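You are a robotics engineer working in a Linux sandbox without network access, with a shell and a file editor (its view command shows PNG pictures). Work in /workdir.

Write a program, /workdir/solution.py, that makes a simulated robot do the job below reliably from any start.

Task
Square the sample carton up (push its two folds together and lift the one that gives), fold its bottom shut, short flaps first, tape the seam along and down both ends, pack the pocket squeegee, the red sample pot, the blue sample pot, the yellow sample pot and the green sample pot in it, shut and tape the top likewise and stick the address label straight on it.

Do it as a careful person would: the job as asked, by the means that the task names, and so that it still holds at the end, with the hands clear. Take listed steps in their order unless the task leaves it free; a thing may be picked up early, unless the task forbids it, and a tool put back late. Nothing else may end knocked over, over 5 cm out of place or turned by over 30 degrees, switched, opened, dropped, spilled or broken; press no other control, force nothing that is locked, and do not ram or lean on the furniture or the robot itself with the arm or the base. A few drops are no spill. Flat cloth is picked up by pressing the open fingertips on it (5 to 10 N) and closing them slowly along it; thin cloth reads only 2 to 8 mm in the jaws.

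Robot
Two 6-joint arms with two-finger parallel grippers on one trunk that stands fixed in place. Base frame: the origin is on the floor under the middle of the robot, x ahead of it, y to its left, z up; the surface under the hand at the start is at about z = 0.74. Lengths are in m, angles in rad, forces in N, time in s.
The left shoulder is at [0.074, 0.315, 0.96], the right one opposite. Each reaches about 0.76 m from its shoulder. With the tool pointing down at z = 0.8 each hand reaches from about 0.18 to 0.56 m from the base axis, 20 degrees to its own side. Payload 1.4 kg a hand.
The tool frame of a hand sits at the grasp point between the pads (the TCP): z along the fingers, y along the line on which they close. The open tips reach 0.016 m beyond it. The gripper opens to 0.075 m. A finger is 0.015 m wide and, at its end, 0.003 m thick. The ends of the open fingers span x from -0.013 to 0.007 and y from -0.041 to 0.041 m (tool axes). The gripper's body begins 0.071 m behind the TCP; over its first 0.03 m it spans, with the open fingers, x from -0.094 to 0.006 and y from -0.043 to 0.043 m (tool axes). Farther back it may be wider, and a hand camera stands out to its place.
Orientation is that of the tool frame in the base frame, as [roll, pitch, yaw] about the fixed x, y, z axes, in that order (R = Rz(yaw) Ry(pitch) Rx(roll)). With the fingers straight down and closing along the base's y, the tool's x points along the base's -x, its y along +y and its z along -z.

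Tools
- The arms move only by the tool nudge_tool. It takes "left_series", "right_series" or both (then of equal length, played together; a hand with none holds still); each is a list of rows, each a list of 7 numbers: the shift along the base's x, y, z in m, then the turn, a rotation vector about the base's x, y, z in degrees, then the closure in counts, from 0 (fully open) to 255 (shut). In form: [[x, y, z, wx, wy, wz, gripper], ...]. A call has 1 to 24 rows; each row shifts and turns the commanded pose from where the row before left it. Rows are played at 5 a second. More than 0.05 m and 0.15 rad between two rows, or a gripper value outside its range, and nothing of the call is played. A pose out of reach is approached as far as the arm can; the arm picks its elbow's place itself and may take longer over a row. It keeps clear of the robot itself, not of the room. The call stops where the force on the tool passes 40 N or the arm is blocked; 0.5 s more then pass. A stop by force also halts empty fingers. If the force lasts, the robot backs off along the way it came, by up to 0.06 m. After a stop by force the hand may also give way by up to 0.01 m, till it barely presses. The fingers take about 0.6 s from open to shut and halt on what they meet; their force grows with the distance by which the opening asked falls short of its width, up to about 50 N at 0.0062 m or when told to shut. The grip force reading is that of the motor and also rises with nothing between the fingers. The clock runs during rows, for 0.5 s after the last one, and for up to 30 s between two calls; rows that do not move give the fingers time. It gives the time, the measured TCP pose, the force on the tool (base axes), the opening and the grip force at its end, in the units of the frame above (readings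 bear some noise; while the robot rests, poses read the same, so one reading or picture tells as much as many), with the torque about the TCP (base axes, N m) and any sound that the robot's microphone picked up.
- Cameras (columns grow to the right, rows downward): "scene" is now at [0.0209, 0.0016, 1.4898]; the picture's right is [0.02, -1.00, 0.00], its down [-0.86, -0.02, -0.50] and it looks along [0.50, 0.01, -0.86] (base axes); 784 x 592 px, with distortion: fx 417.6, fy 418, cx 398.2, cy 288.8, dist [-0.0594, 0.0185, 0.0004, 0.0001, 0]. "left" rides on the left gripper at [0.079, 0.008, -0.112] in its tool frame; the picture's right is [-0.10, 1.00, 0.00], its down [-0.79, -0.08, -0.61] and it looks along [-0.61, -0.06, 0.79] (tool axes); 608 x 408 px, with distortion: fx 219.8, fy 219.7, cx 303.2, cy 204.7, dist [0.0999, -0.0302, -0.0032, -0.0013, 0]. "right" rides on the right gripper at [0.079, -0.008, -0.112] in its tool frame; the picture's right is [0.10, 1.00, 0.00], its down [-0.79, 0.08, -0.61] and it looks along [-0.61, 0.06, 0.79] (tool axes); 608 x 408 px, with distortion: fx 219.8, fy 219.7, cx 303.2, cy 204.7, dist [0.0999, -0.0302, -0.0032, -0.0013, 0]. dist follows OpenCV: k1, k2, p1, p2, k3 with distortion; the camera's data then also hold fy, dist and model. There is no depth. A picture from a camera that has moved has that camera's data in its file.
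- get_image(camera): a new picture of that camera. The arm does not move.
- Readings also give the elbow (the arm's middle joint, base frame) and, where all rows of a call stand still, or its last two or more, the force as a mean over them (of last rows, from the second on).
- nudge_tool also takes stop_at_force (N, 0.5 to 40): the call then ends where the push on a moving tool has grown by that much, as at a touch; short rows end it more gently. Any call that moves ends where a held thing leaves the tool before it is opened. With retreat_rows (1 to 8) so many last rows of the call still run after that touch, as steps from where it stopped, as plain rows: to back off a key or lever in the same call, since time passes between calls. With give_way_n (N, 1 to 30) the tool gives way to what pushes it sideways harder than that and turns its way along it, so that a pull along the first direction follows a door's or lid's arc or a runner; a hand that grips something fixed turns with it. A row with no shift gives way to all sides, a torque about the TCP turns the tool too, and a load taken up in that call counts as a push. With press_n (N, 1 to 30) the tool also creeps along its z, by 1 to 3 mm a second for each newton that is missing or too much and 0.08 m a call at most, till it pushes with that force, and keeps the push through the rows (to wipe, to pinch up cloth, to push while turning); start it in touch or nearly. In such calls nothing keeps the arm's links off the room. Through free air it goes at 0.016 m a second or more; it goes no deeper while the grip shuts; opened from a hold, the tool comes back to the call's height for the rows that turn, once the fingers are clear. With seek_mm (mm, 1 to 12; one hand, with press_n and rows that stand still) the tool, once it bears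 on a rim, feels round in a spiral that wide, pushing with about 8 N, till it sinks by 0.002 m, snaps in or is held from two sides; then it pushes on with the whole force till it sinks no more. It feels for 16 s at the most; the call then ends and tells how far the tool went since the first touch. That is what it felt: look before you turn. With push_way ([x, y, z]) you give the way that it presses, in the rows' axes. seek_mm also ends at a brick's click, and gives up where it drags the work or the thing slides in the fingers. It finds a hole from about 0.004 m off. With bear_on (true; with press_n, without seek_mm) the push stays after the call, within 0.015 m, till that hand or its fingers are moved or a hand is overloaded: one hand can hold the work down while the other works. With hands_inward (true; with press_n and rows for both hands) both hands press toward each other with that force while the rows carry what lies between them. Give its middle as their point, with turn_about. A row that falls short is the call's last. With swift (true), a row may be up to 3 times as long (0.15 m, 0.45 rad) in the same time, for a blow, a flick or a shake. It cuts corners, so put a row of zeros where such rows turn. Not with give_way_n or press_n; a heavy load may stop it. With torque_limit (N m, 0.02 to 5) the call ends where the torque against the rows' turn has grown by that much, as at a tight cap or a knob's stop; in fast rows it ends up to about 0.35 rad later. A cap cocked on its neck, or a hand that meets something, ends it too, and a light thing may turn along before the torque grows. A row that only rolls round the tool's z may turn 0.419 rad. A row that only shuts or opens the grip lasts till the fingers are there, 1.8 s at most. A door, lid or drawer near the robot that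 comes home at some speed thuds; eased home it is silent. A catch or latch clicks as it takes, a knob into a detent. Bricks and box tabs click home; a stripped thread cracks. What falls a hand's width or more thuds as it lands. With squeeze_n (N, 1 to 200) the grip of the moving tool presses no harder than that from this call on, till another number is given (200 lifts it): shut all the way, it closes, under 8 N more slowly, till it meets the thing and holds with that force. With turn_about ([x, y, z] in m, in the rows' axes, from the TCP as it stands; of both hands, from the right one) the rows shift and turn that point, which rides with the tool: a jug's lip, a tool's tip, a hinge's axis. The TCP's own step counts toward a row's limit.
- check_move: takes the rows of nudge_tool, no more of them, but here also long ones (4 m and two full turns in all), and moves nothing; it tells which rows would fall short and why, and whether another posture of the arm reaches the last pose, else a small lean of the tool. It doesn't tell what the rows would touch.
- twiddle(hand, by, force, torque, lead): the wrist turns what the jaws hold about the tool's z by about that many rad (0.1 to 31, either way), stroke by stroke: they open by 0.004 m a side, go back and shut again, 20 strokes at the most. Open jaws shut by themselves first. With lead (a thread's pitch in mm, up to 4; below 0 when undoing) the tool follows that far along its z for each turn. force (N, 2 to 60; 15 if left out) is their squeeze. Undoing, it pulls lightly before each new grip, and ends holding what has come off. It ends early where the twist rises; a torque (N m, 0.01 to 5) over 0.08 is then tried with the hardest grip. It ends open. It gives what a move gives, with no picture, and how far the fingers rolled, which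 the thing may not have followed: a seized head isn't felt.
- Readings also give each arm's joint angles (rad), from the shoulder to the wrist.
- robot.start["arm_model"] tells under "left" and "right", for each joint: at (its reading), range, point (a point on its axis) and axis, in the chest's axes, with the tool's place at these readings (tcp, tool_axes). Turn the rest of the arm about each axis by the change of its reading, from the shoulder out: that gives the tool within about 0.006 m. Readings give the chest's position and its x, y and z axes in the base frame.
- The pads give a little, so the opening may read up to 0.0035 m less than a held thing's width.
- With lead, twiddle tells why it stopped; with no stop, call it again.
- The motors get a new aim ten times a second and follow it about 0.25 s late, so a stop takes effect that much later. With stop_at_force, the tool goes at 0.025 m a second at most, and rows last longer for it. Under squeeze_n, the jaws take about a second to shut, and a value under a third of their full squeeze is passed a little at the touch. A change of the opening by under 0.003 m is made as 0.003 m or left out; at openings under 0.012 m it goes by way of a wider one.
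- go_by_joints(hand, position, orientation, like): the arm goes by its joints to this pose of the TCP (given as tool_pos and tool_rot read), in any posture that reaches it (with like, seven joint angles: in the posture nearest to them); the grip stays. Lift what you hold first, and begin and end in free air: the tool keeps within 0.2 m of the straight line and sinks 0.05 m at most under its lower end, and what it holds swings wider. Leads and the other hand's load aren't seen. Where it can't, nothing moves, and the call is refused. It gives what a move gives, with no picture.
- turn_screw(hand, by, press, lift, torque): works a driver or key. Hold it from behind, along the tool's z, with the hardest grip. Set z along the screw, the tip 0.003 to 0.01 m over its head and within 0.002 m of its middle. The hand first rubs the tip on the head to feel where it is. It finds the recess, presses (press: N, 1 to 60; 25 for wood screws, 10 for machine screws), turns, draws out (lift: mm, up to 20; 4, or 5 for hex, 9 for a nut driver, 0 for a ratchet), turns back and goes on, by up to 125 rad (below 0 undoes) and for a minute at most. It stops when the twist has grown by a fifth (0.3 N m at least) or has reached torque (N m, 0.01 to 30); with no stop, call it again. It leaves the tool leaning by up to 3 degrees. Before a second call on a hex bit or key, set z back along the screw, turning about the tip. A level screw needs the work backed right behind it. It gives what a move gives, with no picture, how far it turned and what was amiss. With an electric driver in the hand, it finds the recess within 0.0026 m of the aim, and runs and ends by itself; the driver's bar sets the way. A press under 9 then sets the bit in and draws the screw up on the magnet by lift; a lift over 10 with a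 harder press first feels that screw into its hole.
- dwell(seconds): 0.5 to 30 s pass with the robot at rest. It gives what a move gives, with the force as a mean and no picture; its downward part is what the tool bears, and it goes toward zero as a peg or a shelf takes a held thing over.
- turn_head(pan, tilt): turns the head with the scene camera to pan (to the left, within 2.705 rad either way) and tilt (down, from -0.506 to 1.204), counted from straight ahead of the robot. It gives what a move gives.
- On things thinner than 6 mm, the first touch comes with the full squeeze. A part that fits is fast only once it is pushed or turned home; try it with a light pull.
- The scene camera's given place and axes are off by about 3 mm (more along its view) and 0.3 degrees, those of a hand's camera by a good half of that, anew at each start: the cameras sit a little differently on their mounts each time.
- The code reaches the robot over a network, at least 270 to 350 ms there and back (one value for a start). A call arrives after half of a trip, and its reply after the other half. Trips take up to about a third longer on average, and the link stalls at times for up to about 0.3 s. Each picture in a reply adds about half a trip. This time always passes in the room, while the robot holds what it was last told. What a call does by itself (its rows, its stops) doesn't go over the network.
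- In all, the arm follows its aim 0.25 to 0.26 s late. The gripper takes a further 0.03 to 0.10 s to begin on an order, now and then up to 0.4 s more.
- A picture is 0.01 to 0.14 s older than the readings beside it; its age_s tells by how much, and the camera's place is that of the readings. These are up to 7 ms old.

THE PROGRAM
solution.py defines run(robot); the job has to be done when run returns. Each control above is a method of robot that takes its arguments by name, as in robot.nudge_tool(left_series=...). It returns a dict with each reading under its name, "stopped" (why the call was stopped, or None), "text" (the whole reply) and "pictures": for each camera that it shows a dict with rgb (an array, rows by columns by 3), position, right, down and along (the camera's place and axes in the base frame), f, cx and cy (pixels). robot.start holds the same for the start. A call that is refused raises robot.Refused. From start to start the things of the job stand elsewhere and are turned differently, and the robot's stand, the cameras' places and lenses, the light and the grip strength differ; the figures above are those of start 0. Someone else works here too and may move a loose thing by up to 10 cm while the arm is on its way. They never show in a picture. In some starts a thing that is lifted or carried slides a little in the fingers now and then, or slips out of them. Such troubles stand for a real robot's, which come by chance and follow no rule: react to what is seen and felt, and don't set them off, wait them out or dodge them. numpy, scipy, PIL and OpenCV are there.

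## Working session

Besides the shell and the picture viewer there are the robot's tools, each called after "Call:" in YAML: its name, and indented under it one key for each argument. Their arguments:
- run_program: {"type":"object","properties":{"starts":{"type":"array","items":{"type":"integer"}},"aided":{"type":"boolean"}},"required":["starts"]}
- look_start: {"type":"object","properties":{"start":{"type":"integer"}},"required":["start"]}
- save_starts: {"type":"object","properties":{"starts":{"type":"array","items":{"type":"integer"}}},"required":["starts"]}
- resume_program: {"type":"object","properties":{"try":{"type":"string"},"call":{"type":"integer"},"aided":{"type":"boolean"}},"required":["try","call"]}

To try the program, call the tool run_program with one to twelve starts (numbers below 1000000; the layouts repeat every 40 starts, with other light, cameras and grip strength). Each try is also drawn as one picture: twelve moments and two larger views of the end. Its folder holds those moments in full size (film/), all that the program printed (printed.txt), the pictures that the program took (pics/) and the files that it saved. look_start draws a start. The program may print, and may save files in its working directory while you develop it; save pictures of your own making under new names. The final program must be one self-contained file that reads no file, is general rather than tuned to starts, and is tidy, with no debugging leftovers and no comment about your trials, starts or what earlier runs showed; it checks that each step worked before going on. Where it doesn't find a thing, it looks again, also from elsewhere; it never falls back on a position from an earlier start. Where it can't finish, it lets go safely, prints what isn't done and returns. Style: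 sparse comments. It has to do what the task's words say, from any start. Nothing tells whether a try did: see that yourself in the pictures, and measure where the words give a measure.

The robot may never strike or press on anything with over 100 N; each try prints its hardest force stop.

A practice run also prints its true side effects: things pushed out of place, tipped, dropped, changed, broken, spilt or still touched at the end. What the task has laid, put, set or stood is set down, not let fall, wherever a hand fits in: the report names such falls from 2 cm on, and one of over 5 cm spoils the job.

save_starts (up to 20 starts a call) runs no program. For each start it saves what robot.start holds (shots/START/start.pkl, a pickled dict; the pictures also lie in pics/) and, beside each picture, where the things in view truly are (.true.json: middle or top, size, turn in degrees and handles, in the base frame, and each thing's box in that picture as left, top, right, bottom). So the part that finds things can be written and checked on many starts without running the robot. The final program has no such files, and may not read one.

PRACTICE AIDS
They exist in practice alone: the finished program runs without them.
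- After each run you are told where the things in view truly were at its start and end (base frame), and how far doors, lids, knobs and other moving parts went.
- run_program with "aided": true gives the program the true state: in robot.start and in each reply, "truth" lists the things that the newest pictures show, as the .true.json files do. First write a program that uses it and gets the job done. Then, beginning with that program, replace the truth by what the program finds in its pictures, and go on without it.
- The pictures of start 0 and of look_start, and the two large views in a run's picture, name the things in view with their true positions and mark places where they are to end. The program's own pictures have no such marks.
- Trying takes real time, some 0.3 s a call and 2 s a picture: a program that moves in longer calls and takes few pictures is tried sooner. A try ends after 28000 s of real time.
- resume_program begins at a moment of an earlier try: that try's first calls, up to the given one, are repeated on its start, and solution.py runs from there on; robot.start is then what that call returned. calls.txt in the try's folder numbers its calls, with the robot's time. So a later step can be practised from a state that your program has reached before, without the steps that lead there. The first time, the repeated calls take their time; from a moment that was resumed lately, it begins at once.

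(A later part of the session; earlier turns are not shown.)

```bash
cd /workdir/dev; cat arms.py room.py
```

```text
class Trouble(Exception):
    """A step that could not be done."""


def pressing(pose, force=(0, 0, 0), point=None):
    """A pose together with the force that the hand is to exert there at a point."""
    p, R = pose[:2]
    force = np.asarray(force, float)
    return p, R, np.r_[force, cross((p if point is None else point) - p, force)]


def blend(a, b, t):
    return a[0] + t * (b[0] - a[0]), expm(t * logm(b[1] @ a[1].T)) @ a[1], a[2] + t * (b[2] - a[2])


def shifted(pose, d):
    return (pose[0] + d, *pose[1:])


class Calibration:
    """How an arm truly stands: joint zeros, shift and turn of its foot, shift and turn of its camera."""
    SIGMA = np.r_[np.radians([0.6, 0.6, 1.0, 4.0, 3.0, 1.0]), [0.012] * 3, np.radians([0.4, 0.7, 0.3]),
                  [0.0017] * 3, np.radians([0.2] * 3)]

    def __init__(self, hand, x=None):
        self.hand = hand
        self.x = np.zeros(18) if x is None else x
        self.foot = vec(0.06, 0.3 * SIDE[hand], 0.92)
        self.tilt = expm(self.x[9:12])

    def true(self, p, R):
        p, R = chain(self.hand, ik(self.hand, p, R)[0] + self.x[:6])[:2]
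        return self.foot + self.tilt @ (p - self.foot) + self.x[6:9], self.tilt @ R

    def joints(self, p, R):
        q, margin = ik(self.hand, self.foot + self.tilt.T @ (p - self.x[6:9] - self.foot), self.tilt.T @ R)
        q = q - self.x[:6]
        return q, min(np.min(q - Q_MIN), np.min(Q_MAX - q), q[2] - 0.32, margin)

    def read(self, p, R):
        return chain(self.hand, self.joints(p, R)[0])[:2]

    def camera(self, reading, place, axes):
        p, R = self.true(*reading)
        to_true = R @ reading[1].T
        return p + to_true @ (place - reading[0]) + R @ self.x[12:15], R @ expm(self.x[15:18]) @ R.T @ to_true @ axes


class Body:
    """The two arms and the cameras, in true coordinates. Forces are made by bending the soft joints."""
    STIFFNESS = vec(80, 80, 70, 10, 11, 10)

    def __init__(self, robot):
        self.robot = robot
        self.last = robot.start
        self.cal = {h: Calibration(h) for h in SIDE}
        self.grip = {h: 0.0 for h in SIDE}
        self.load = {h: (0.0, np.zeros(3)) for h in SIDE}
        self.head, self.heard = np.zeros(6), ''
        self.sent, self.goal, self.trim = {}, {}, {}
        for h in SIDE:
            self.rebase(h)

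    def rebase(self, h):
        self.sent[h], self.goal[h], self.trim[h] = self.reading(h), pressing(self.pose(h)), np.zeros(6)

    def anchor(self, h):
        """Makes the robot's commanded pose known again; for a hand in free air."""
        p, R = self.reading(h)
        self.call('go_by_joints', hand=h, position=list(p), orientation=list(Rotation.from_matrix(R).as_euler('xyz')),
                  like=self.last[h + '_joint angles'])
        self.rebase(h)
        self.sent[h] = p, R

    def call(self, name, **args):
        reply = getattr(self.robot, name)(**args)
        if 'left_tool_pos' in reply:
            self.last = reply
        self.heard += ' '.join(line for line in reply['text'].split('\n') if 'heard' in line)
        return reply

    def reading(self, h):
        return np.array(self.last[h + '_tool_pos']), Rotation.from_euler('xyz', self.last[h + '_tool_rot']).as_matrix()

    def pose(self, h):
        return self.cal[h].true(*self.reading(h))

    def aim(self, h):
        return self.goal[h][:2]

    def width(self, h):
        return self.last[h + '_gripper_width']

    def opening(self, h):
        return max(self.width(h) * (self.grip[h] == 255), 0.075 * (1 - self.grip[h] / 255))

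    def margin(self, h, pose):
        """How far, in rad, the joints stay from their limits, also when they are bent for a push."""
        q, margin = self.cal[h].joints(*pose[:2])
        if len(pose) > 2 and pose[2].any():
            q = q + self.bend(h, q, pose[2])
            margin = min(margin, np.min(q - Q_MIN) + 0.04, np.min(Q_MAX - q) + 0.04)
        return margin

    def look(self, camera='scene'):
        view = View(self.call('get_image', camera=camera)['pictures'][camera])
        view.name = camera
        view.given = view.p, view.R
        view.hands = {h: (*self.pose(h), self.width(h)) for h in SIDE}
        if camera == 'scene':
            view.p, view.R = view.p + view.R @ self.head[:3], view.R @ expm(self.head[3:])
        else:
            view.reading = self.reading(camera)
            view.p, view.R = self.cal[camera].camera(view.reading, *view.given)
        return view

    def bend(self, h, q, push):
        p, R, points, axes = chain(h, q)
        weight, centre = self.load[h]
        force, moment = push[:3] + weight * Z, push[3:] + cross(R @ centre, weight * Z)
        return (axes * (np.cross(p - points, force) + moment)).sum(1) / self.STIFFNESS

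    def command(self, h, pose):
        """The pose to ask for, so that the arm gets to this one under its load and its push."""
        q = self.cal[h].joints(*pose[:2])[0]
        q = q + self.bend(h, q, pose[2]) + self.trim[h]
        return chain(h, np.clip(q, Q_MIN + vec(0.06, 0.06, 0.27, 0.06, 0.06, 0.06), Q_MAX - 0.06))[:2]

    def move(self, left=None, right=None, step=0.04, turn=0.12, rest=0, **options):
        """Takes each hand through its poses; lists of equal length are played in step."""
        ways = {h: w if isinstance(w, list) else [w] for h, w in (('left', left), ('right', right)) if w is not None}
        legs = max(len(w) for w in ways.values())
        ways = {h: [self.goal[h]] + [s if len(s) > 2 else pressing(s) for s in w + [w[-1]] * (legs - len(w))]
                for h, w in ways.items()}
        stations = {h: [] for h in ways}
        for i in range(legs):
            n = 1
            for h, w in ways.items():
                (p0, R0), (p1, R1) = (stations[h] or [self.sent[h]])[-1], self.command(h, w[i + 1])
                n = max(n, int(np.ceil(max(np.linalg.norm(p1 - p0) / step, np.linalg.norm(logm(R1 @ R0.T)) / turn) - 0.01)))
            for h, w in ways.items():
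                stations[h] += [self.command(h, blend(w[i], w[i + 1], (k + 1) / n)) for k in range(n)]
        for h, w in ways.items():
            stations[h] += [stations[h][-1]] * rest
            self.goal[h] = w[-1]
        return self.play(stations, **options)

    def through(self, stations, **options):
        return self.move(**{h: [s[h] for s in stations] for h in stations[0]}, **options)

    def wait(self, seconds):
        count = int(np.ceil(seconds / 30))
        for _ in range(count):
            self.call('dwell', seconds=max(0.5, seconds / count))

    def play(self, stations, **options):
        total = len(next(iter(stations.values())))
        size = int(np.ceil(total / np.ceil(total / 24)))
        for first in range(0, total, size):
            series = {}
            for h, way in stations.items():
                rows, (p, R) = [], self.sent[h]
                for p1, R1 in way[first:first + size]:
                    d, w = p1 - p, logm(R1 @ R.T)
                    cut = min(1.0, 0.049 / (np.linalg.norm(d) + 1e-9), 0.148 / (np.linalg.norm(w) + 1e-9))
                    rows.append([round(float(v), 6) for v in (*(d * cut), *np.degrees(w * cut), self.grip[h])])
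                    p, R = p + d * cut, expm(w * cut) @ R
                series[h + '_series'] = rows
                self.sent[h] = p, R
            reply = self.call('nudge_tool', **series, **options)
            if reply['stopped'] or 'hand out of reach' in reply['text']:
                for h in stations:
                    self.rebase(h)
                return False
        return True

    def settle(self, *hands, tries=2, within=0.0015):
        """Trims the command until the readings meet the goal; for hands that touch nothing."""
        for _ in range(tries):
            off = {}
            for h in hands:
                (p, R), (p1, R1) = self.aim(h), self.pose(h)
                if np.linalg.norm(p - p1) > within or np.linalg.norm(logm(R @ R1.T)) > 10 * within:
                    error = self.cal[h].joints(p, R)[0] - self.cal[h].joints(p1, R1)[0]
                    self.trim[h] = self.trim[h] + np.clip(error, -0.5 / self.STIFFNESS - 0.01, 0.5 / self.STIFFNESS + 0.01)
                    off[h] = self.goal[h]
            if not off:
                return
            self.move(**off)

    def correct(self, h, limit, yielding):
        """Bends the joints further by what they lag; a yielding hand may lag along its push."""
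        (p, R, push), now = self.goal[h], self.pose(h)
        if yielding and np.linalg.norm(push[:3]) > 0.1:
            n = unit(push[:3])
            lever = np.cross(push[:3], push[3:]) / (push[:3] @ push[:3])
            p = p + n * (n @ (now[0] + now[1] @ R.T @ lever - p - lever))
        q = self.cal[h].joints(p, R)[0]
        trim = self.trim[h] + 0.8 * (q - self.cal[h].joints(*now)[0])
        self.trim[h] = trim * min(1.0, limit / (np.linalg.norm(self.extra(h, trim)) + 1e-9))

    def extra(self, h, trim=None):
        """The force at the TCP that a trim of the joints amounts to."""
        p, _, points, axes = chain(h, self.cal[h].joints(*self.aim(h))[0])
        weight = 1 / np.sqrt(self.STIFFNESS)
        torque = self.STIFFNESS * (self.trim[h] if trim is None else trim)
        return np.linalg.lstsq(np.cross(axes, p - points) * weight[:, None], torque * weight, rcond=None)[0]

    def follow(self, poses, limit=15, yielding=(), **options):
        """Goes through poses (by hand) one at a time and makes up for the lag after each."""
        for pose in poses:
            if not self.move(**pose, **options):
                return False
            for h in pose:
                self.correct(h, limit, h in yielding)
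        return True

    def relax(self, *hands):
        for h in hands:
            self.trim[h] = np.zeros(6)

    def let_up(self, *hands):
        """Takes the push off the hands where they stand."""
        self.relax(*hands)
        self.move(**{h: self.pose(h) for h in hands}, step=0.012)

    def jaws(self, rows=4, left=None, right=None, **options):
        """Sets the openings, in m."""
        hands = {h: w for h, w in (('left', left), ('right', right)) if w is not None}
        for h, w in hands.items():
            self.grip[h] = float(np.clip(round(255 * (1 - w / 0.075)), 0, 255))
        return self.play({h: [self.sent[h]] * rows for h in hands}, **options)


def beads(a, b, radius, count):
    return np.c_[np.linspace(a, b, count), np.full(count, radius)]


def finger_beads():
    z = np.linspace(0.0145, -0.068, 9)
    thick = np.interp(z, (-0.05, -0.012, 0.016), (0.022, 0.006, 0.003))
    back = np.interp(z, (-0.068, -0.038, -0.009, 0.016), (-0.075, -0.056, -0.033, -0.013))
    return np.concatenate([beads((0.007 - t / 2, t / 2, z), (x + t / 2, t / 2, z), t / 2, 4) for z, t, x in zip(z, thick, back)])


FINGER = finger_beads()
PALM = np.concatenate([beads((-0.009, y, -0.086), (-0.079, y, -0.086), 0.016, 4) for y in (-0.028, 0, 0.028)] + [
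    beads((-0.044, 0, -0.115), (-0.044, 0, -0.166), 0.032, 3), beads((-0.01, 0, -0.135), (0.07, 0, -0.122), 0.007, 6), [(0.083, 0, -0.117, 0.019)]])
LINKS = np.array([(0, t, 1 - t, 0) for t in (0, 0.5)] + [(1 - t, t, 0, 0) for t in np.linspace(0, 0.9, 8)] + [(0, 0, 1 - t, t) for t in (0.5, 1)])
NOTHING = np.zeros((0, 4))
TIP = vec(-0.003, 0, 0.016)


def carried(balls, p, R):
    return np.c_[p + balls[:, :3] @ R.T, balls[:, 3]]


def arm_beads(h, pose, width=0.0, load=NOTHING):
    """Balls (x, y, z, radius) that cover the load and the fingers, and those that cover the rest of the arm."""
    finger = FINGER + vec(0, width / 2, 0, 0)
    _, _, P, axes = chain(h, ik(h, *pose[:2])[0])
    links = np.c_[LINKS @ (P[2], P[3], P[4], P[4] + 0.075 * SIDE[h] * axes[4]), np.full(len(LINKS), 0.04)]
    return carried(np.r_[load, finger, finger * vec(1, -1, 1, 1)], *pose[:2]), np.r_[carried(PALM, *pose[:2]), links]


class Blocks:
    """Boxes (middle, axes, half sizes, rounding about their z) to keep clear of."""

    def __init__(self, blocks):
        self.middle, self.R, self.half, self.rounding = map(np.array, zip(*blocks))

    def clearance(self, balls):
        d, r = abs((balls[:, :3] - self.middle[:, None]) @ self.R) - self.half[:, None], self.rounding[:, None]

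        def outside(a, b):
            return np.hypot(np.maximum(a, 0), np.maximum(b, 0)) + np.minimum(np.maximum(a, b), 0)
        return (outside(outside(d[..., 0] + r, d[..., 1] + r) - r, d[..., 2]) - balls[:, 3]).min()


def between(a, b):
    return (cdist(a[:, :3], b[:, :3]) - a[:, None, 3] - b[None, :, 3]).min()


def standing_at(x):
    return vec(x[0], x[1], TABLE), rot(Z, x[2])


class Room:
    """What stands where, and how the arms get about in between."""

    def __init__(self, body):
        self.body, self.things, self.known, self.edge = body, {}, {}, 0.0
        self.held = {h: NOTHING for h in SIDE}
        self.fixed = [(vec(0.02, 0, 0.872), np.eye(3), vec(0.155, 0.43, 0.03), 0.0), (vec(0, 0, 1.2), np.eye(3), vec(0.05, 0.05, 0.32), 0.05)]

    def add_poster(self, ends):
        u = unit(vec(*ends[1] - ends[0], 0))
        R = frame(rot(u, 15) @ Z, u)
        self.fixed.append((vec(*ends.mean(0), TABLE) + R @ vec(0, -0.02, 0.14), R, vec(max(np.linalg.norm(ends[1] - ends[0]) / 2, 0.21), 0.02, 0.145), 0.0))

    def solids(self, skip=()):
        for name, (shape, x) in self.things.items():
            if self.known.get(name, (None,))[0] is not x:
                self.known[name] = x, shape.blocks(x)
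        return [block for name in self.things if name not in skip for block in self.known[name][1]]

    def blocks(self, skip=()):
        return self.fixed + self.solids(skip)

    def judge(self, h, skip=(), width=0.0, load=NOTHING, more=(), apart=False):
        """A function that tells how much room, in m, a pose leaves; 0.1 rad to a joint's limit counts as 0.01 m."""
        blocks = Blocks(self.blocks(skip) + list(more))
        other = 'left' if h == 'right' else 'right'
        beside = np.concatenate(arm_beads(other, self.body.pose(other), self.body.width(other), self.held[other]))

        def room(pose):
            tips, arm = arm_beads(h, pose, width, load)
            balls = np.r_[tips, arm]
            return min(0.1 * self.body.margin(h, pose), blocks.clearance(balls), (arm[:, 2] - arm[:, 3]).min() - TABLE,
                       between(balls, beside) if apart else 1.0)
        return room

    def spare(self, stations, widths=(0.0, 0.0), loads=(NOTHING, NOTHING)):
        """The least room that the left and the right hand have, beside the carton, at these stations."""
        blocks, least = Blocks(self.blocks(['carton'])), 1.0
        for station in stations:
            arms = []
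            for h, pose in station.items():
                tips, arm = arm_beads(h, pose, widths[h == 'right'], loads[h == 'right'])
                arms.append(np.r_[tips, arm])
                least = min(least, 0.1 * self.body.margin(h, pose), blocks.clearance(arms[-1]), (arm[:, 2] - arm[:, 3]).min() - TABLE)
            if len(arms) == 2:
                least = min(least, between(*arms) + 0.004)
        return least

    def route(self, h, goal):
        """Poses through free air to the goal, straight in the joints or by a detour."""
        cal, width = self.body.cal[h], max(self.body.width(h), self.body.opening(h))
        room = self.judge(h, width=width, load=self.held[h], apart=True, more=[(vec(0.6, 0, TABLE - 0.1), np.eye(3), vec(1, 1, 0.1), 0.0)])
        ends = self.body.aim(h), goal
        q0, q1 = (np.clip(cal.joints(*pose[:2])[0], Q_MIN + 0.07, Q_MAX - 0.07) for pose in ends)
        tight = [room(pose) for pose in ends]
        rng, detours = np.random.default_rng(0), []
        for _ in range(150):
            shares = np.sort(rng.uniform(0, 1, rng.integers(1, 3))).round(rng.integers(0, 2))
            raised = vec(0, -0.25, -0.1, 0.1, 0, 0) + vec(0.25, 0.2, 0.25, 0.35, 0.25, 0.2) * rng.normal(size=(len(shares), 6))
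            detours.append([q0, *np.clip(q0 + shares[:, None] * (q1 - q0) + raised * rng.uniform(0.3, 1.5), Q_MIN + vec(0.25, 0.25, 0.6, 0.25, 0.25, 0.25), Q_MAX - 0.25), q1])
        best = -1.0, None
        for way in [[q0, q1]] + sorted(detours, key=lambda w: np.linalg.norm(np.diff(w, axis=0), axis=1).sum()):
            stations = np.concatenate([np.linspace(a, b, int(abs(b - a).max() / 0.085) + 2)[1:] for a, b in zip(way, way[1:])])
            worst = 1.0
            for q in rng.permutation(stations):
                need = min(0.015, *(t + 0.02 * np.linalg.norm(q - e) for t, e in zip(tight, (q0, q1))))
                worst = min(worst, room(cal.true(*chain(h, q)[:2])) - need)
                if worst < best[0]:
                    break
            if worst > best[0]:
                best = worst, stations
            if worst > -0.003:
                break
        return [cal.true(*chain(h, q)[:2]) for q in best[1][:-1]] + [goal], best[0]

    def travel(self, **goals):
        """Takes the hands through free air, together if their ways stay apart."""
        self.body.relax(*goals)
        ways = {h: self.route(h, goal) for h, goal in goals.items()}
        if len(ways) == 2:
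            n = max(len(way) for way, _ in ways.values())
            even = {h: way + way[-1:] * (n - len(way)) for h, (way, _) in ways.items()}
            gaps = [between(*(np.concatenate(arm_beads(h, even[h][k], self.body.width(h), self.held[h])) for h in SIDE)) for k in range(n)]
            if min(gaps) > min(0.03, gaps[0] - 0.003, gaps[-1] - 0.003) and min(spare for _, spare in ways.values()) > -0.01:
                return self.arrive(even)
            for h in sorted(ways, key=lambda h: -ways[h][1]):
                self.travel(**{h: goals[h]})
        else:
            self.arrive({h: way for h, (way, _) in ways.items()})

    def arrive(self, ways):
        for attempt in range(3):
            if self.body.move(**ways, step=0.049, turn=0.148):
                return
            for h in ways:
                self.body.anchor(h)
            ways = {h: self.route(h, way[-1])[0] for h, way in ways.items()}
        raise Trouble('an arm is blocked')


def climb(worth, start, scale, rounds=150, enough=np.inf):
    """The numbers near start that are worth the most."""
    rng, best = np.random.default_rng(0), vec(*start)
    most = worth(best)
    for size in np.geomspace(1.0, 0.06, rounds):
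        if most > enough:
            break
        trial = best + size * vec(*scale) * rng.normal(size=len(best)) * (rng.random(len(best)) < 0.75)
        value = worth(trial)
        if value > most:
            best, most = trial, value
    return best


def eased(room, pose, pivot, shift=0.0, enough=0.012):
    """The pose, turned about a point of the tool and shifted sideways as little as gives it enough room."""
    point = pose[0] + pose[1] @ pivot

    def bent(d):
        R = expm(0.15 * d[:3]) @ pose[1]
        return point + shift * vec(d[3], d[4], 0) - R @ pivot, R
    return bent(climb(lambda d: min(room(bent(d)), enough) - 0.0006 * np.linalg.norm(d), np.zeros(5), np.ones(5), 130, enough - 1e-4))


def way_up(room, pose, height, pivot=TIP, step=0.028):
    """Poses that lead up from this one, bent as far as the reach and the things around ask."""
    way, count = [pose[:2]], int(np.ceil(height / step))
    for k in range(count):
        way.append(eased(room, shifted(way[-1], height / count * Z), pivot, 0.005, min(0.014, room(pose) + 0.003 * (k + 1))))
    return way
```

```bash
cd /workdir/dev; cat dbg.py build.sh show.sh tr.sh ov.py; cat old/e10.py old/e11.py old/e12.py
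```

```text
import pickle, time, os, sys, traceback
np.set_printoptions(precision=4, suppress=True, linewidth=200)
LOG = open('log.txt', 'w')
RESUME, STOP, T0 = None, 99, time.time()


def log(*a):
    print(*a, file=LOG, flush=True)


class Counted:
    def __init__(self, robot, n=0):
        self._r, self.n, self.start, self.Refused = robot, n, robot.start, robot.Refused
        self.truth = {t['name']: t for t in robot.start.get('truth') or []}
        self.fresh = []

    def __getattr__(self, name):
        f = getattr(self._r, name)

        def g(**kw):
            r = f(**kw)
            self.n += 1
            if r.get('truth'):
                self.fresh = [t['name'] for t in r['truth']]
                self.truth.update({t['name']: t for t in r['truth']})
            if name != 'get_image':
                extra = [l[:150] for l in r['text'].split('\n') if not l.startswith(('time_s', 'left_', 'right_', 'chest', 'head pan', 'left joints', 'right joints', 'stops so far', 'heard: rip'))]
                if any(extra):
                    log(f'  #{self.n} {name}', extra)
                TRACE.write(f'#{self.n} {name} {sys._getframe(2).f_code.co_name} {callers()} {state(JOB.body, r)} {"RIP" * ("rip" in r["text"].split())}\n'); TRACE.flush()
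            return r
        return g


TRACE = open('trace.txt', 'w')


def callers():
    f, out = sys._getframe(2), []
    while f:
        if isinstance(f.f_locals.get('self'), Bench) and not f.f_code.co_name.startswith(('_', '<')): out.append(f.f_code.co_name)
        f = f.f_back
    return '<'.join(out[:3])


def state(b, r):
    b.last, s = r if 'left_tool_pos' in r else b.last, ''
    for h in SIDE:
        (p, R), (p0, R0) = b.pose(h), b.aim(h)
        if np.linalg.norm(p0 - PARK[h][0]) > .01:
            s += f' | {h[0]} {(p * 1000).round().astype(int)} lag {((p - p0) * 1000).round().astype(int)} {np.degrees(np.linalg.norm(logm(R @ R0.T))):.0f}d F {np.array(b.last[h + "_force"]).round().astype(int)} w{b.width(h) * 1000:.0f}'
    return f't={b.last["time_s"]:.0f}' + s


def _wrap(owner, name, after):
    f = owner[name] if isinstance(owner, dict) else getattr(owner, name)

    def _g(*a, **k):
        r = f(*a, **k)
        after(r, *a, **k)
        return r
    owner.__setitem__(name, _g) if isinstance(owner, dict) else setattr(owner, name, _g)


def _saved(v, b, camera='scene'):
    v.n = n = b.robot.n
    v.truth = {k: b.robot.truth[k] for k in b.robot.fresh}
    os.makedirs('v', exist_ok=True)
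    v.things = {k: (getattr(s, 'roll', None), x) for k, (s, x) in JOB.things.items()}
    pickle.dump(v.__dict__, open(f'v/{n:04d}_{camera}.pkl', 'wb'))


def truth_of(view):
    T = view.truth
    ang = ' '.join(''.join(w[0] for w in k[14:].split()).replace('f', 'F', 1 if 'front' in k else 0).rstrip('f') + f"={T[k]['now']:.0f}" for k in sorted(T) if 'now' in T[k] and abs(T[k]['now']) > 1.5)
    P = {k[14:].split()[0]: vec(*T[k]['centre']) for k in T if k.endswith('wall')}
    if 'sample carton' in T: P['front'] = vec(*T['sample carton']['centre'])
    for a, b, turn in (('left', 'right', 0), ('front', 'back', None)):
        if a in P and b in P:
            return f'{((P[a] + P[b]) * 500).round().astype(int)} {heading(P[b] - P[a]):.1f} {ang}'
    return ang


def fx(x):
    return '[' + ' '.join(f'{v:.0f}' for v in np.multiply(x[:2], 1000)) + ' ' + ' '.join(f'{v:.1f}' if i < 2 else f'{v:.0f}' for i, v in enumerate(x[2:])) + ']'


SHARES = []
_wrap(Body, 'look', _saved)
_wrap(globals(), 'fit', lambda r, *a, **k: SHARES.append(round(r[1], 2)))


def _located(r, job, view, **free):
    log(f'  #{view.n} {callers().split("<")[0]} {fx(r[0])} {"" if r[1] else "NOT FOUND"} {SHARES[-3:]} | T {truth_of(view)}'); SHARES.clear()


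TRUE_NAME = {'gun': 'red tape gun', 'feeder': 'address label', 'squeegee': 'pocket squeegee', 'tray': 'goods tray', **{c: c + ' sample pot' for c in POTS}}


def off(job, name):
    t, x = job.body.robot.truth.get(TRUE_NAME[name]), job.things[name][1]
    return f'{name} {fx(x)}' + (f' err {fx((*(x[:2] - t["centre"][:2]), ((x[2] - t["yaw"] + 180) % 360 - 180) * (name not in POTS)))}' if t else '')


def _moved(r, b, left=None, right=None, **kw):
    for h, w in (('left', left), ('right', right)):
        if w is None: continue
        w = w if isinstance(w, list) else [w]
        ms = [b.cal[h].joints(*p[:2]) for p in w]
        k = int(np.argmin([m for _, m in ms])); q, m = ms[k]
        if m < 0.055:
            log(f'  !! #{b.robot.n} {callers()} {h} margin {m:.2f} at {k}/{len(w)} j{int(np.argmin(np.minimum(q - Q_MIN, Q_MAX - q))) + 1}')


def _arranged(r, job, need, usual):
    log(f'  arranged {fx(job.carton[:3])} need {need(job.carton) * 1000:.0f} stand {job.standing_room(job.roll, job.carton) * 1000:.0f}')


def _packed(r, job, name):
    o, C = standing_at(job.carton); T = job.body.robot.truth
    log(f'  put_in {r} {SHARES}', {k: (fx(y), fx((*(C.T @ (vec(*T[TRUE_NAME[k]]['centre']) - o))[:2], T[TRUE_NAME[k]]['centre'][2] * 1000, T[TRUE_NAME[k]]['tilt'])) if TRUE_NAME[k] in T else '') for k, y in job.packed.items()})


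def _released(r, job, name, x):
    way, place = r; C = standing_at(x)[1]
    room = job.room.judge('left', ['carton'], 0.061, job.room.held['left'], job.inside(x))
    log(f'  release {fx(place)} hand {Rotation.from_matrix(C.T @ way[0][1] @ DOWN).as_euler("ZXY", degrees=True).round() * (1, 1, -1)} room {[round(room(p) * 1000) for p in way]}')


_wrap(Bench, 'locate', _located)
_wrap(Bench, 'search', lambda r, job, h, *names: log('  search', '; '.join(off(job, n) for n in names)))
_wrap(Bench, 'arrange', _arranged)
_wrap(Folder, 'hover', lambda r, job, h, name, *a: log(f'  #{job.body.robot.n} hover', off(job, name), SHARES[-1:]))
_wrap(Job, 'plan_grip', lambda r, job, name, *a: log(f'  grip {name} {r[0].round()} room {r[1] * 1000:.0f}'))
_wrap(Job, 'plan_release', _released)
_wrap(Job, 'put_in', _packed)
_wrap(Body, 'move', _moved)
_wrap(Room, 'route', lambda r, room, h, goal: r[1] < -0.004 and log(f'  !! route {h} {callers()} {r[1] * 1000:.0f}'))


def keep(job, i):
    b = job.body
    d = {k: v for k, v in b.__dict__.items() if k not in ('robot', 'cal', 'last')}
    more = {k: v for k, v in job.__dict__.items() if k not in ('body', 'room', 'things')}
    things = {k: (getattr(s, 'roll', None), x) for k, (s, x) in job.things.items()}
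    room = {k: v for k, v in job.room.__dict__.items() if k not in ('body', 'things', 'known')}
    pickle.dump((d, {h: c.x for h, c in b.cal.items()}, b.robot.n, b.robot.truth, more, things, room), open(f'state_{i}.pkl', 'wb'))


def run(robot):
    global JOB
    JOB = job = Job(Counted(robot))
    b, first = job.body, 0
    if RESUME:
        first = RESUME[1]
        d, cal, b.robot.n, b.robot.truth, more, things, room = pickle.load(open(f'/workdir/runs/{RESUME[0]}/state_{first}.pkl', 'rb'))
        b.__dict__.update(d); job.__dict__.update(more); job.room.__dict__.update(room)
        b.cal = {h: Calibration(h, x) for h, x in cal.items()}
        job.things.update({k: (SHAPES[k] if r is None else Carton(r), x) for k, (r, x) in things.items()})
    for i, (text, step) in list(enumerate(job.steps()))[first:STOP]:
        keep(job, i)
        log(f'== {i} {text} call {b.robot.n} t={b.last["time_s"]:.0f} real {time.time() - T0:.0f}')
        try:
            step()
            if i == 0: log('  edge', round(job.room.edge, 3), 'poster', [p[0].round(3) for p in job.room.fixed[2:]])
        except Exception:
            log(traceback.format_exc()[-900:])
            return
    keep(job, i + 1)
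    log(f'== end call {b.robot.n} t={b.last["time_s"]:.0f} real {time.time() - T0:.0f}')
#!/bin/bash
# build.sh [run step [stop]] : development build ; build.sh final
cd /workdir/dev; P="kin.py cam.py arms.py see.py find.py room.py poses.py job.py pack.py"
if [ "$1" = final ]; then cat $P > ../solution.py; else cat $P dbg.py > ../solution.py
[ -n "$2" ] && [ "$1" != - ] && { R=$(basename $(ls -d ../runs/$1* | head -1)); echo "RESUME = '$R', $2" >> ../solution.py; grep -h "^== $2 \|^== end" ../runs/$R/log.txt; }
[ -n "$3" ] && echo "STOP = $3" >> ../solution.py; [ -n "$4" ] && cat $4 >> ../solution.py; fi; python3 -m py_compile ../solution.py
#!/bin/bash
# show.sh [cols scale] : log and montage of the newest run
cd /workdir; R=$(ls -d runs/* | tail -1); echo $R; cut -c1-${W:-230} $R/log.txt; tail -5 $R/printed.txt; [ -n "$1" ] && python3 dev/mont.py a $1 $2 $3 $R/v/*.jpg
#!/bin/bash
# tr.sh first last [run] : trace lines
R=$(ls -d /workdir/runs/$3* | tail -1); awk -v a=$1 -v b=$2 '{n=substr($1,2)+0} n>=a&&n<=b' $R/trace.txt | grep -v "turn_head" | cut -d' ' -f1,4- | sed 's/<[a-z_<]*//; s/\[ */[/g; s/  */ /g' | cut -c1-170
from dv import *
# ov.py run n... : crops round the carton with the expected model
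from f2 import draw
ims=[]
for n in sys.argv[2:]:
    v=lv(sys.argv[1],int(n)); r,x=v.things['carton']
    im=draw(v,Carton(r),x,2,130,100) if v.name=='scene' else cv2.resize(v.rgb[::-1,::-1,::-1],(520,349),interpolation=cv2.INTER_AREA)
    cv2.putText(im,n,(3,14),0,0.5,(0,255,255),1); ims.append(im)
sheet('b',ims,min(3,len(ims)))


def run(robot):
    b, m = restore(robot, '015_start16', 'sq')
    o, C = vec(0.339, -0.071, TABLE), rot(Z, -91)
    U, V = C[:, 0], C[:, 1]
    at = lambda u, v, w: o + C @ vec(u, v, w)
    RR = frame(-Z, -V)
    p, R = b.aim('left')
    b.move(left=(p + 0.02 * Z, R)); b.move(left=(p + 0.09 * U + 0.02 * Z, R), right=(at(0.3, 0, 0.22), RR), step=0.012)
    b.look(); angles(b)
    o, C = carton_truth(b); U, V = C[:, 0], C[:, 1]
    def left(u, w, tilt=48):
        RL = frame(np.sin(np.radians(tilt)) * U - np.cos(np.radians(tilt)) * Z, -V)
        return at(u, -0.01, w) - RL @ vec(-0.003, 0, 0.016), RL
    def fold(th, deep=0.0, steep=0.0):
        t = np.radians(th)
        f = at(0.105 + 0.152 * np.cos(t), -0.025, 0.004 + 0.152 * np.sin(t))
        d = unit(unit(at(-0.105, -0.025, 0) - f) - steep * Z)
        return f + deep * d - 0.008 * Z + 0.011 * U, RR
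    b.move(left=left(-0.108, -0.004), right=fold(60, -0.03), step=0.012)
    b.move(right=[fold(a, 0.018) for a in range(60, 121, 5)], step=0.012)
    tell(b, '120'); b.look(); angles(b)
    b.move(right=[fold(120, 0.022, 1.0)], step=0.012)
    b.move(left=[left(-0.2, 0.04), left(-0.26, 0.14)], step=0.02)
    tell(b, '120 alone'); b.look(); angles(b)
    keep(b, 'alone', o=o, C=C)
    for goal in (150, 162):
        b.move(right=[fold(a, 0.012, 1.0) for a in np.linspace(120, goal, 8)], step=0.012)
        tell(b, f'th {goal}'); b.look(); angles(b)
    b.move(right=[fold(a, 0.0, 1.0) for a in np.linspace(goal, 80, 14)], step=0.015)
    b.look(); angles(b)
    b.move(right=fold(80, -0.08))
    keep(b, 'sq', o=o, C=C)


def wall_angle(b):
    T = b.robot.truth
    for k in b.robot.fresh:
        if k.endswith(('left wall', 'right wall')): return T[k]['now']
    return 180 - T['sample carton back wall']['now']


def run(robot):
    b, m = restore(robot, '017_start16', 'alone')
    o, C = vec(0.334, -0.142, TABLE), rot(Z, -91)
    U, V = C[:, 0], C[:, 1]
    at = lambda u, v, w: o + C @ vec(u, v, w)
    RL = frame(-Z + 0.3 * U, -V)
    def top(th, deep=0.0):
        t = np.radians(th)
        return at(-0.01 + 0.152 * np.cos(t), 0, 0.004 + 0.152 * np.sin(t) - deep) - RL @ vec(0, 0, 0.016), RL
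    b.move(left=[(b.aim('left')[0] + 0.05 * Z, RL), top(118, -0.03)])
    b.move(left=top(120, 0.006), step=0.01)
    p, R = b.aim('right')
    b.move(right=[(p + 0.1 * U + 0.03 * Z, R), (p + 0.15 * U + 0.1 * Z, R)])
    tell(b, 'handed'); b.look(); angles(b)
    now = 120
    for goal in (150, 160):
        b.move(left=[top(a, 0.006) for a in np.linspace(now, goal, 10)], step=0.012)
        tell(b, f'th {goal}'); b.look(); angles(b)
        b.move(left=[top(a, 0.004) for a in np.linspace(goal, 112, 10)], step=0.012)
        keep(b, f'at{goal}')
        now = 112
        b.look(); angles(b)
    b.move(left=[top(100, 0.0), top(95, -0.04)], step=0.012)
    b.look(); angles(b)
    keep(b, 'sq', o=o, C=C)


def run(robot):
    b, m = resume_raw(robot, '017_start16', 'alone', '018_start16', 103)
    o, C = vec(0.334, -0.145, TABLE), rot(Z, -91)
    U, V = C[:, 0], C[:, 1]
    at = lambda u, v, w: o + C @ vec(u, v, w)
    RL = frame(-Z + 0.3 * U, -V)
    def top(th, deep=0.0):
        t = np.radians(th)
        return at(-0.01 + 0.152 * np.cos(t), 0, 0.004 + 0.152 * np.sin(t) - deep) - RL @ vec(0, 0, 0.016), RL
    b.move(left=top(137, 0.008), step=0.01)
    b.call('dwell', seconds=30); b.look(); angles(b)
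    b.move(left=[top(a, 0.003) for a in np.linspace(135, 95, 10)] + [top(90, -0.05)], step=0.012)
    b.look(); angles(b)
    b.call('dwell', seconds=10); b.look(); angles(b)
    keep(b, 'sq')
    o, C = carton_truth(b); U, V = C[:, 0], C[:, 1]
    # back top flap: fold down with a fingertip, several depths
    RL = frame(-Z + 0.3 * U, -V)
    th = np.radians(wall_angle(b)); uc, top_w = 0.15 * np.cos(th), 0.004 + 0.15 * np.sin(th)
    log('hinge', uc, top_w)
    RR = frame(-Z, -V)
    def flap(a, r=0.055, deep=0.0):
        t = np.radians(a)
        return at(uc, -0.051 - r * np.cos(t) + deep * np.sin(t), top_w - r * np.sin(t) - deep * np.cos(t)) - RR @ vec(0.007 if a < 10 else -0.013, 0, 0.016), RR
    b.move(left=top(np.degrees(th), -0.02)); b.move(left=(at(uc - 0.09, 0.03, top_w + 0.016 - 0.003), RL), step=0.01)
    b.move(right=(at(0.2, -0.1, 0.25), RR)); b.move(right=flap(-25))
    for goal in (30, 60):
        b.move(right=[flap(a) for a in range(0, goal + 1, 10)], step=0.012)
        tell(b, f'flap {goal}'); b.look(); angles(b)
        b.move(right=[flap(a) for a in range(goal, -21, -10)], step=0.015)
        b.look(); angles(b)
```

```bash
cd /workdir/dev; cut -c1-200 ../runs/048*/log.txt | head -40; ./tr.sh 40 62 048
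```

```text
== 0 look round call 0 t=0 real 0
  search red [387 200 0.0] err [0 0 -0.0]; blue [370 284 0.0] err [0 -1 -0.0]; yellow [304 183 0.0] err [0 0 -0.0]; green [287 267 0.0] err [-0 -1 -0.0]; squeegee [458 258 105.2] err [2 0 0.2]; tray [
  search feeder [482 -392 -91.1] err [-1 2 -0.1]; gun [408 -552 8.5] err [1 3 1.5]
  edge 0.212 poster [array([ 0.645, -0.126,  0.87 ])]
== 1 square the carton call 40 t=88 real 75
  #44 in_place [413 -104 -85.5 2.0 0 0 0 0] NOT FOUND [1.0, 0.94, 0.97] | T [ 413 -105  746] -85.4 bw=178 lw=2
  #59 see_carton [366 -137 -91.5 2.0 0 0 0 0]  [] | T [ 367 -138  746] -91.5 bw=178
  #62 in_place [366 -138 -91.5 2.0 0 0 0 0] NOT FOUND [] | T [ 367 -138  746] -91.5 bw=178 lw=2
  #73 see_carton [365 -138 -92.2 2.0 0 0 0 0]  [] | T [ 366 -139  746] -91.9 bw=178
  arranged [365 -138 -92.2] need -1 stand 18
  #76 in_place [365 -138 -92.2 2.0 0 0 0 0]  [] | T [ 366 -139  746] -91.9 bw=178 lw=2
  #80 nudge_tool ['stopped in row 6 (right hand): the force on the tool passed its limit at 43 N (the readings are from after the stop); the commanded pose is now the me']
  #89 see_carton [365 -139 -92.3 1.2 0 0 0 0]  [0.8, 0.8] | T [ 366 -139  746] -91.9 bw=178
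  #92 in_place [365 -138 -92.2 2.0 0 0 0 0] NOT FOUND [] | T [ 366 -139  746] -91.9 bw=178 lw=2
  #104 see_carton [365 -139 -92.7 2.0 0 0 0 0]  [] | T [ 366 -140  746] -92.7 bw=178
  #107 in_place [365 -139 -92.7 2.0 0 0 0 0] NOT FOUND [] | T [ 366 -140  746] -92.7 bw=178 lw=2
  #119 see_carton [364 -139 -93.1 2.0 0 0 0 0]  [] | T [ 365 -140  746] -93.1 bw=178
  arranged [364 -139 -93.1] need 3 stand 15
  #122 in_place [364 -139 -93.1 2.0 0 0 0 0]  [] | T [ 365 -140  746] -93.1 bw=178 lw=2
  #137 see_carton [365 -141 -92.8 9.8 0 0 0 0]  [0.82, 0.82, 0.82] | T [ 366 -142  757] -92.7 bw=170
  #140 in_place [365 -141 -92.8 9.8 0 0 0 0]  [0.82, 0.82] | T [ 366 -142  757] -92.7 bw=170 lw=10
  #169 see_carton [371 -98 -94.4 63.8 0 0 0 0]  [0.86, 0.86] | T [372 -98 811] -94.3 bw=117
  #172 in_place [371 -98 -94.4 63.8 0 0 0 0]  [0.86, 0.86] | T [372 -98 811] -94.3 bw=117 lw=63 rw=63
  #194 see_carton [371 -95 -94.8 64.9 0 0 0 0]  [0.86, 0.86] | T [372 -96 812] -94.4 bw=116 rw=64
  #197 in_place [371 -95 -94.7 64.9 0 0 0 0]  [0.87, 0.86] | T [372 -96 812] -94.6 bw=116 lw=64 rw=64
  #219 see_carton [371 -91 -95.2 65.4 0 0 0 0]  [0.84, 0.85, 0.84] | T [372 -92 812] -95.5 bw=115 rw=65
  #222 in_place [371 -91 -95.2 65.4 0 0 0 0]  [0.85, 0.84] | T [372 -92 812] -95.1 bw=115 lw=65 rw=65
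  #244 see_carton [369 -89 -95.9 66.2 0 0 0 0]  [0.84, 0.84, 0.84] | T [370 -90 812] -96.5 bw=114 rw=66
  #247 in_place [369 -89 -96.0 66.2 0 0 0 0]  [0.84, 0.84] | T [370 -90 812] -95.9 bw=114 lw=66 rw=66
  #269 see_carton [370 -85 -96.3 66.4 0 0 0 0]  [0.86, 0.87, 0.86] | T [372 -86 812] -96.5 bw=114 rw=66
  #272 in_place [370 -85 -96.3 66.4 0 0 0 0]  [0.86, 0.86, 0.86] | T [372 -86 812] -96.2 bw=114 lw=66 rw=66
  #294 see_carton [368 -83 -97.2 66.1 0 0 0 0]  [0.85, 0.84] | T [370 -84 812] -96.5 bw=114 rw=66
Traceback (most recent call last):
  File "solution.py", line 2183, in run
    step()
    ~~~~^^
  File "solution.py", line 1557, in square_up
    raise Trouble('the carton does not stay square')
<run_path>.Trouble: the carton does not stay square

#41 slide t=91 
#42 begin t=96 | l [396 -11 862] lag [-2 1 2] 0d F [-5 5 0] w0 | r [411 -193 861] lag [0 -2 0] 1d F [0 -1 0] w0 
#45 descend t=100 | l [399 -16 782] lag [1 -3 3] 0d F [-1 1 0] w0 | r [414 -191 783] lag [3 1 2] 0d F [0 0 1] w0 
#46 descend t=102 | l [397 -13 779] lag [-1 -1 -1] 0d F [1 0 1] w0 | r [412 -191 781] lag [1 1 1] 0d F [0 0 0] w0 
#47 descend t=103 | l [398 -11 778] lag [0 2 -2] 0d F [0 0 0] w0 | r [412 -191 781] lag [1 1 1] 0d F [0 0 1] w0 
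#48 slide t=104 | l [394 -6 766] lag [-4 6 1] 2d F [-2 0 8] w0 | r [404 -194 769] lag [-7 -2 3] 1d F [-1 0 9] w0 
#49 slide t=106 | l [392 -9 766] lag [4 10 2] 2d F [0 3 7] w0 | r [403 -195 769] lag [12 4 3] 3d F [4 2 3] w0 
#50 slide t=107 | l [385 -22 766] lag [9 5 2] 2d F [0 2 6] w0 | r [376 -207 769] lag [5 0 3] 1d F [5 2 2] w0 
#51 slide t=108 | l [373 -34 766] lag [7 1 2] 2d F [3 1 5] w0 | r [352 -214 769] lag [1 1 2] 0d F [3 1 3] w0 
#52 slide t=110 | l [357 -44 767] lag [2 -1 2] 1d F [2 2 5] w0 | r [331 -222 769] lag [-1 -1 2] 1d F [3 1 3] w0 
#53 slide t=111 | l [355 -45 767] lag [0 -2 2] 1d F [1 2 5] w0 | r [330 -222 769] lag [-2 -1 2] 1d F [4 2 2] w0 
#54 slide t=112 | l [354 -45 767] lag [0 -2 2] 1d F [3 1 5] w0 | r [330 -222 769] lag [-2 -1 2] 0d F [2 2 3] w0 
#55 slide t=113 | l [352 -45 767] lag [-3 -2 3] 1d F [1 2 3] w0 | r [329 -222 768] lag [-3 0 1] 1d F [-2 -1 3] w0 
#56 slide t=114 | l [354 -44 768] lag [2 0 1] 1d F [-1 3 0] w0 | r [330 -222 769] lag [1 0 1] 0d F [4 0 0] w0 
#57 rise t=116 | l [352 -42 831] lag [0 3 -6] 1d F [1 -2 1] w0 | r [327 -223 836] lag [-2 -1 -2] 0d F [1 0 -3] w0 
#58 park t=121 
#60 slide t=123 
#61 begin t=128 | l [361 -44 857] lag [-1 0 -3] 0d F [-3 3 0] w0 | r [360 -224 863] lag [2 0 1] 0d F [0 1 1] w0 
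```

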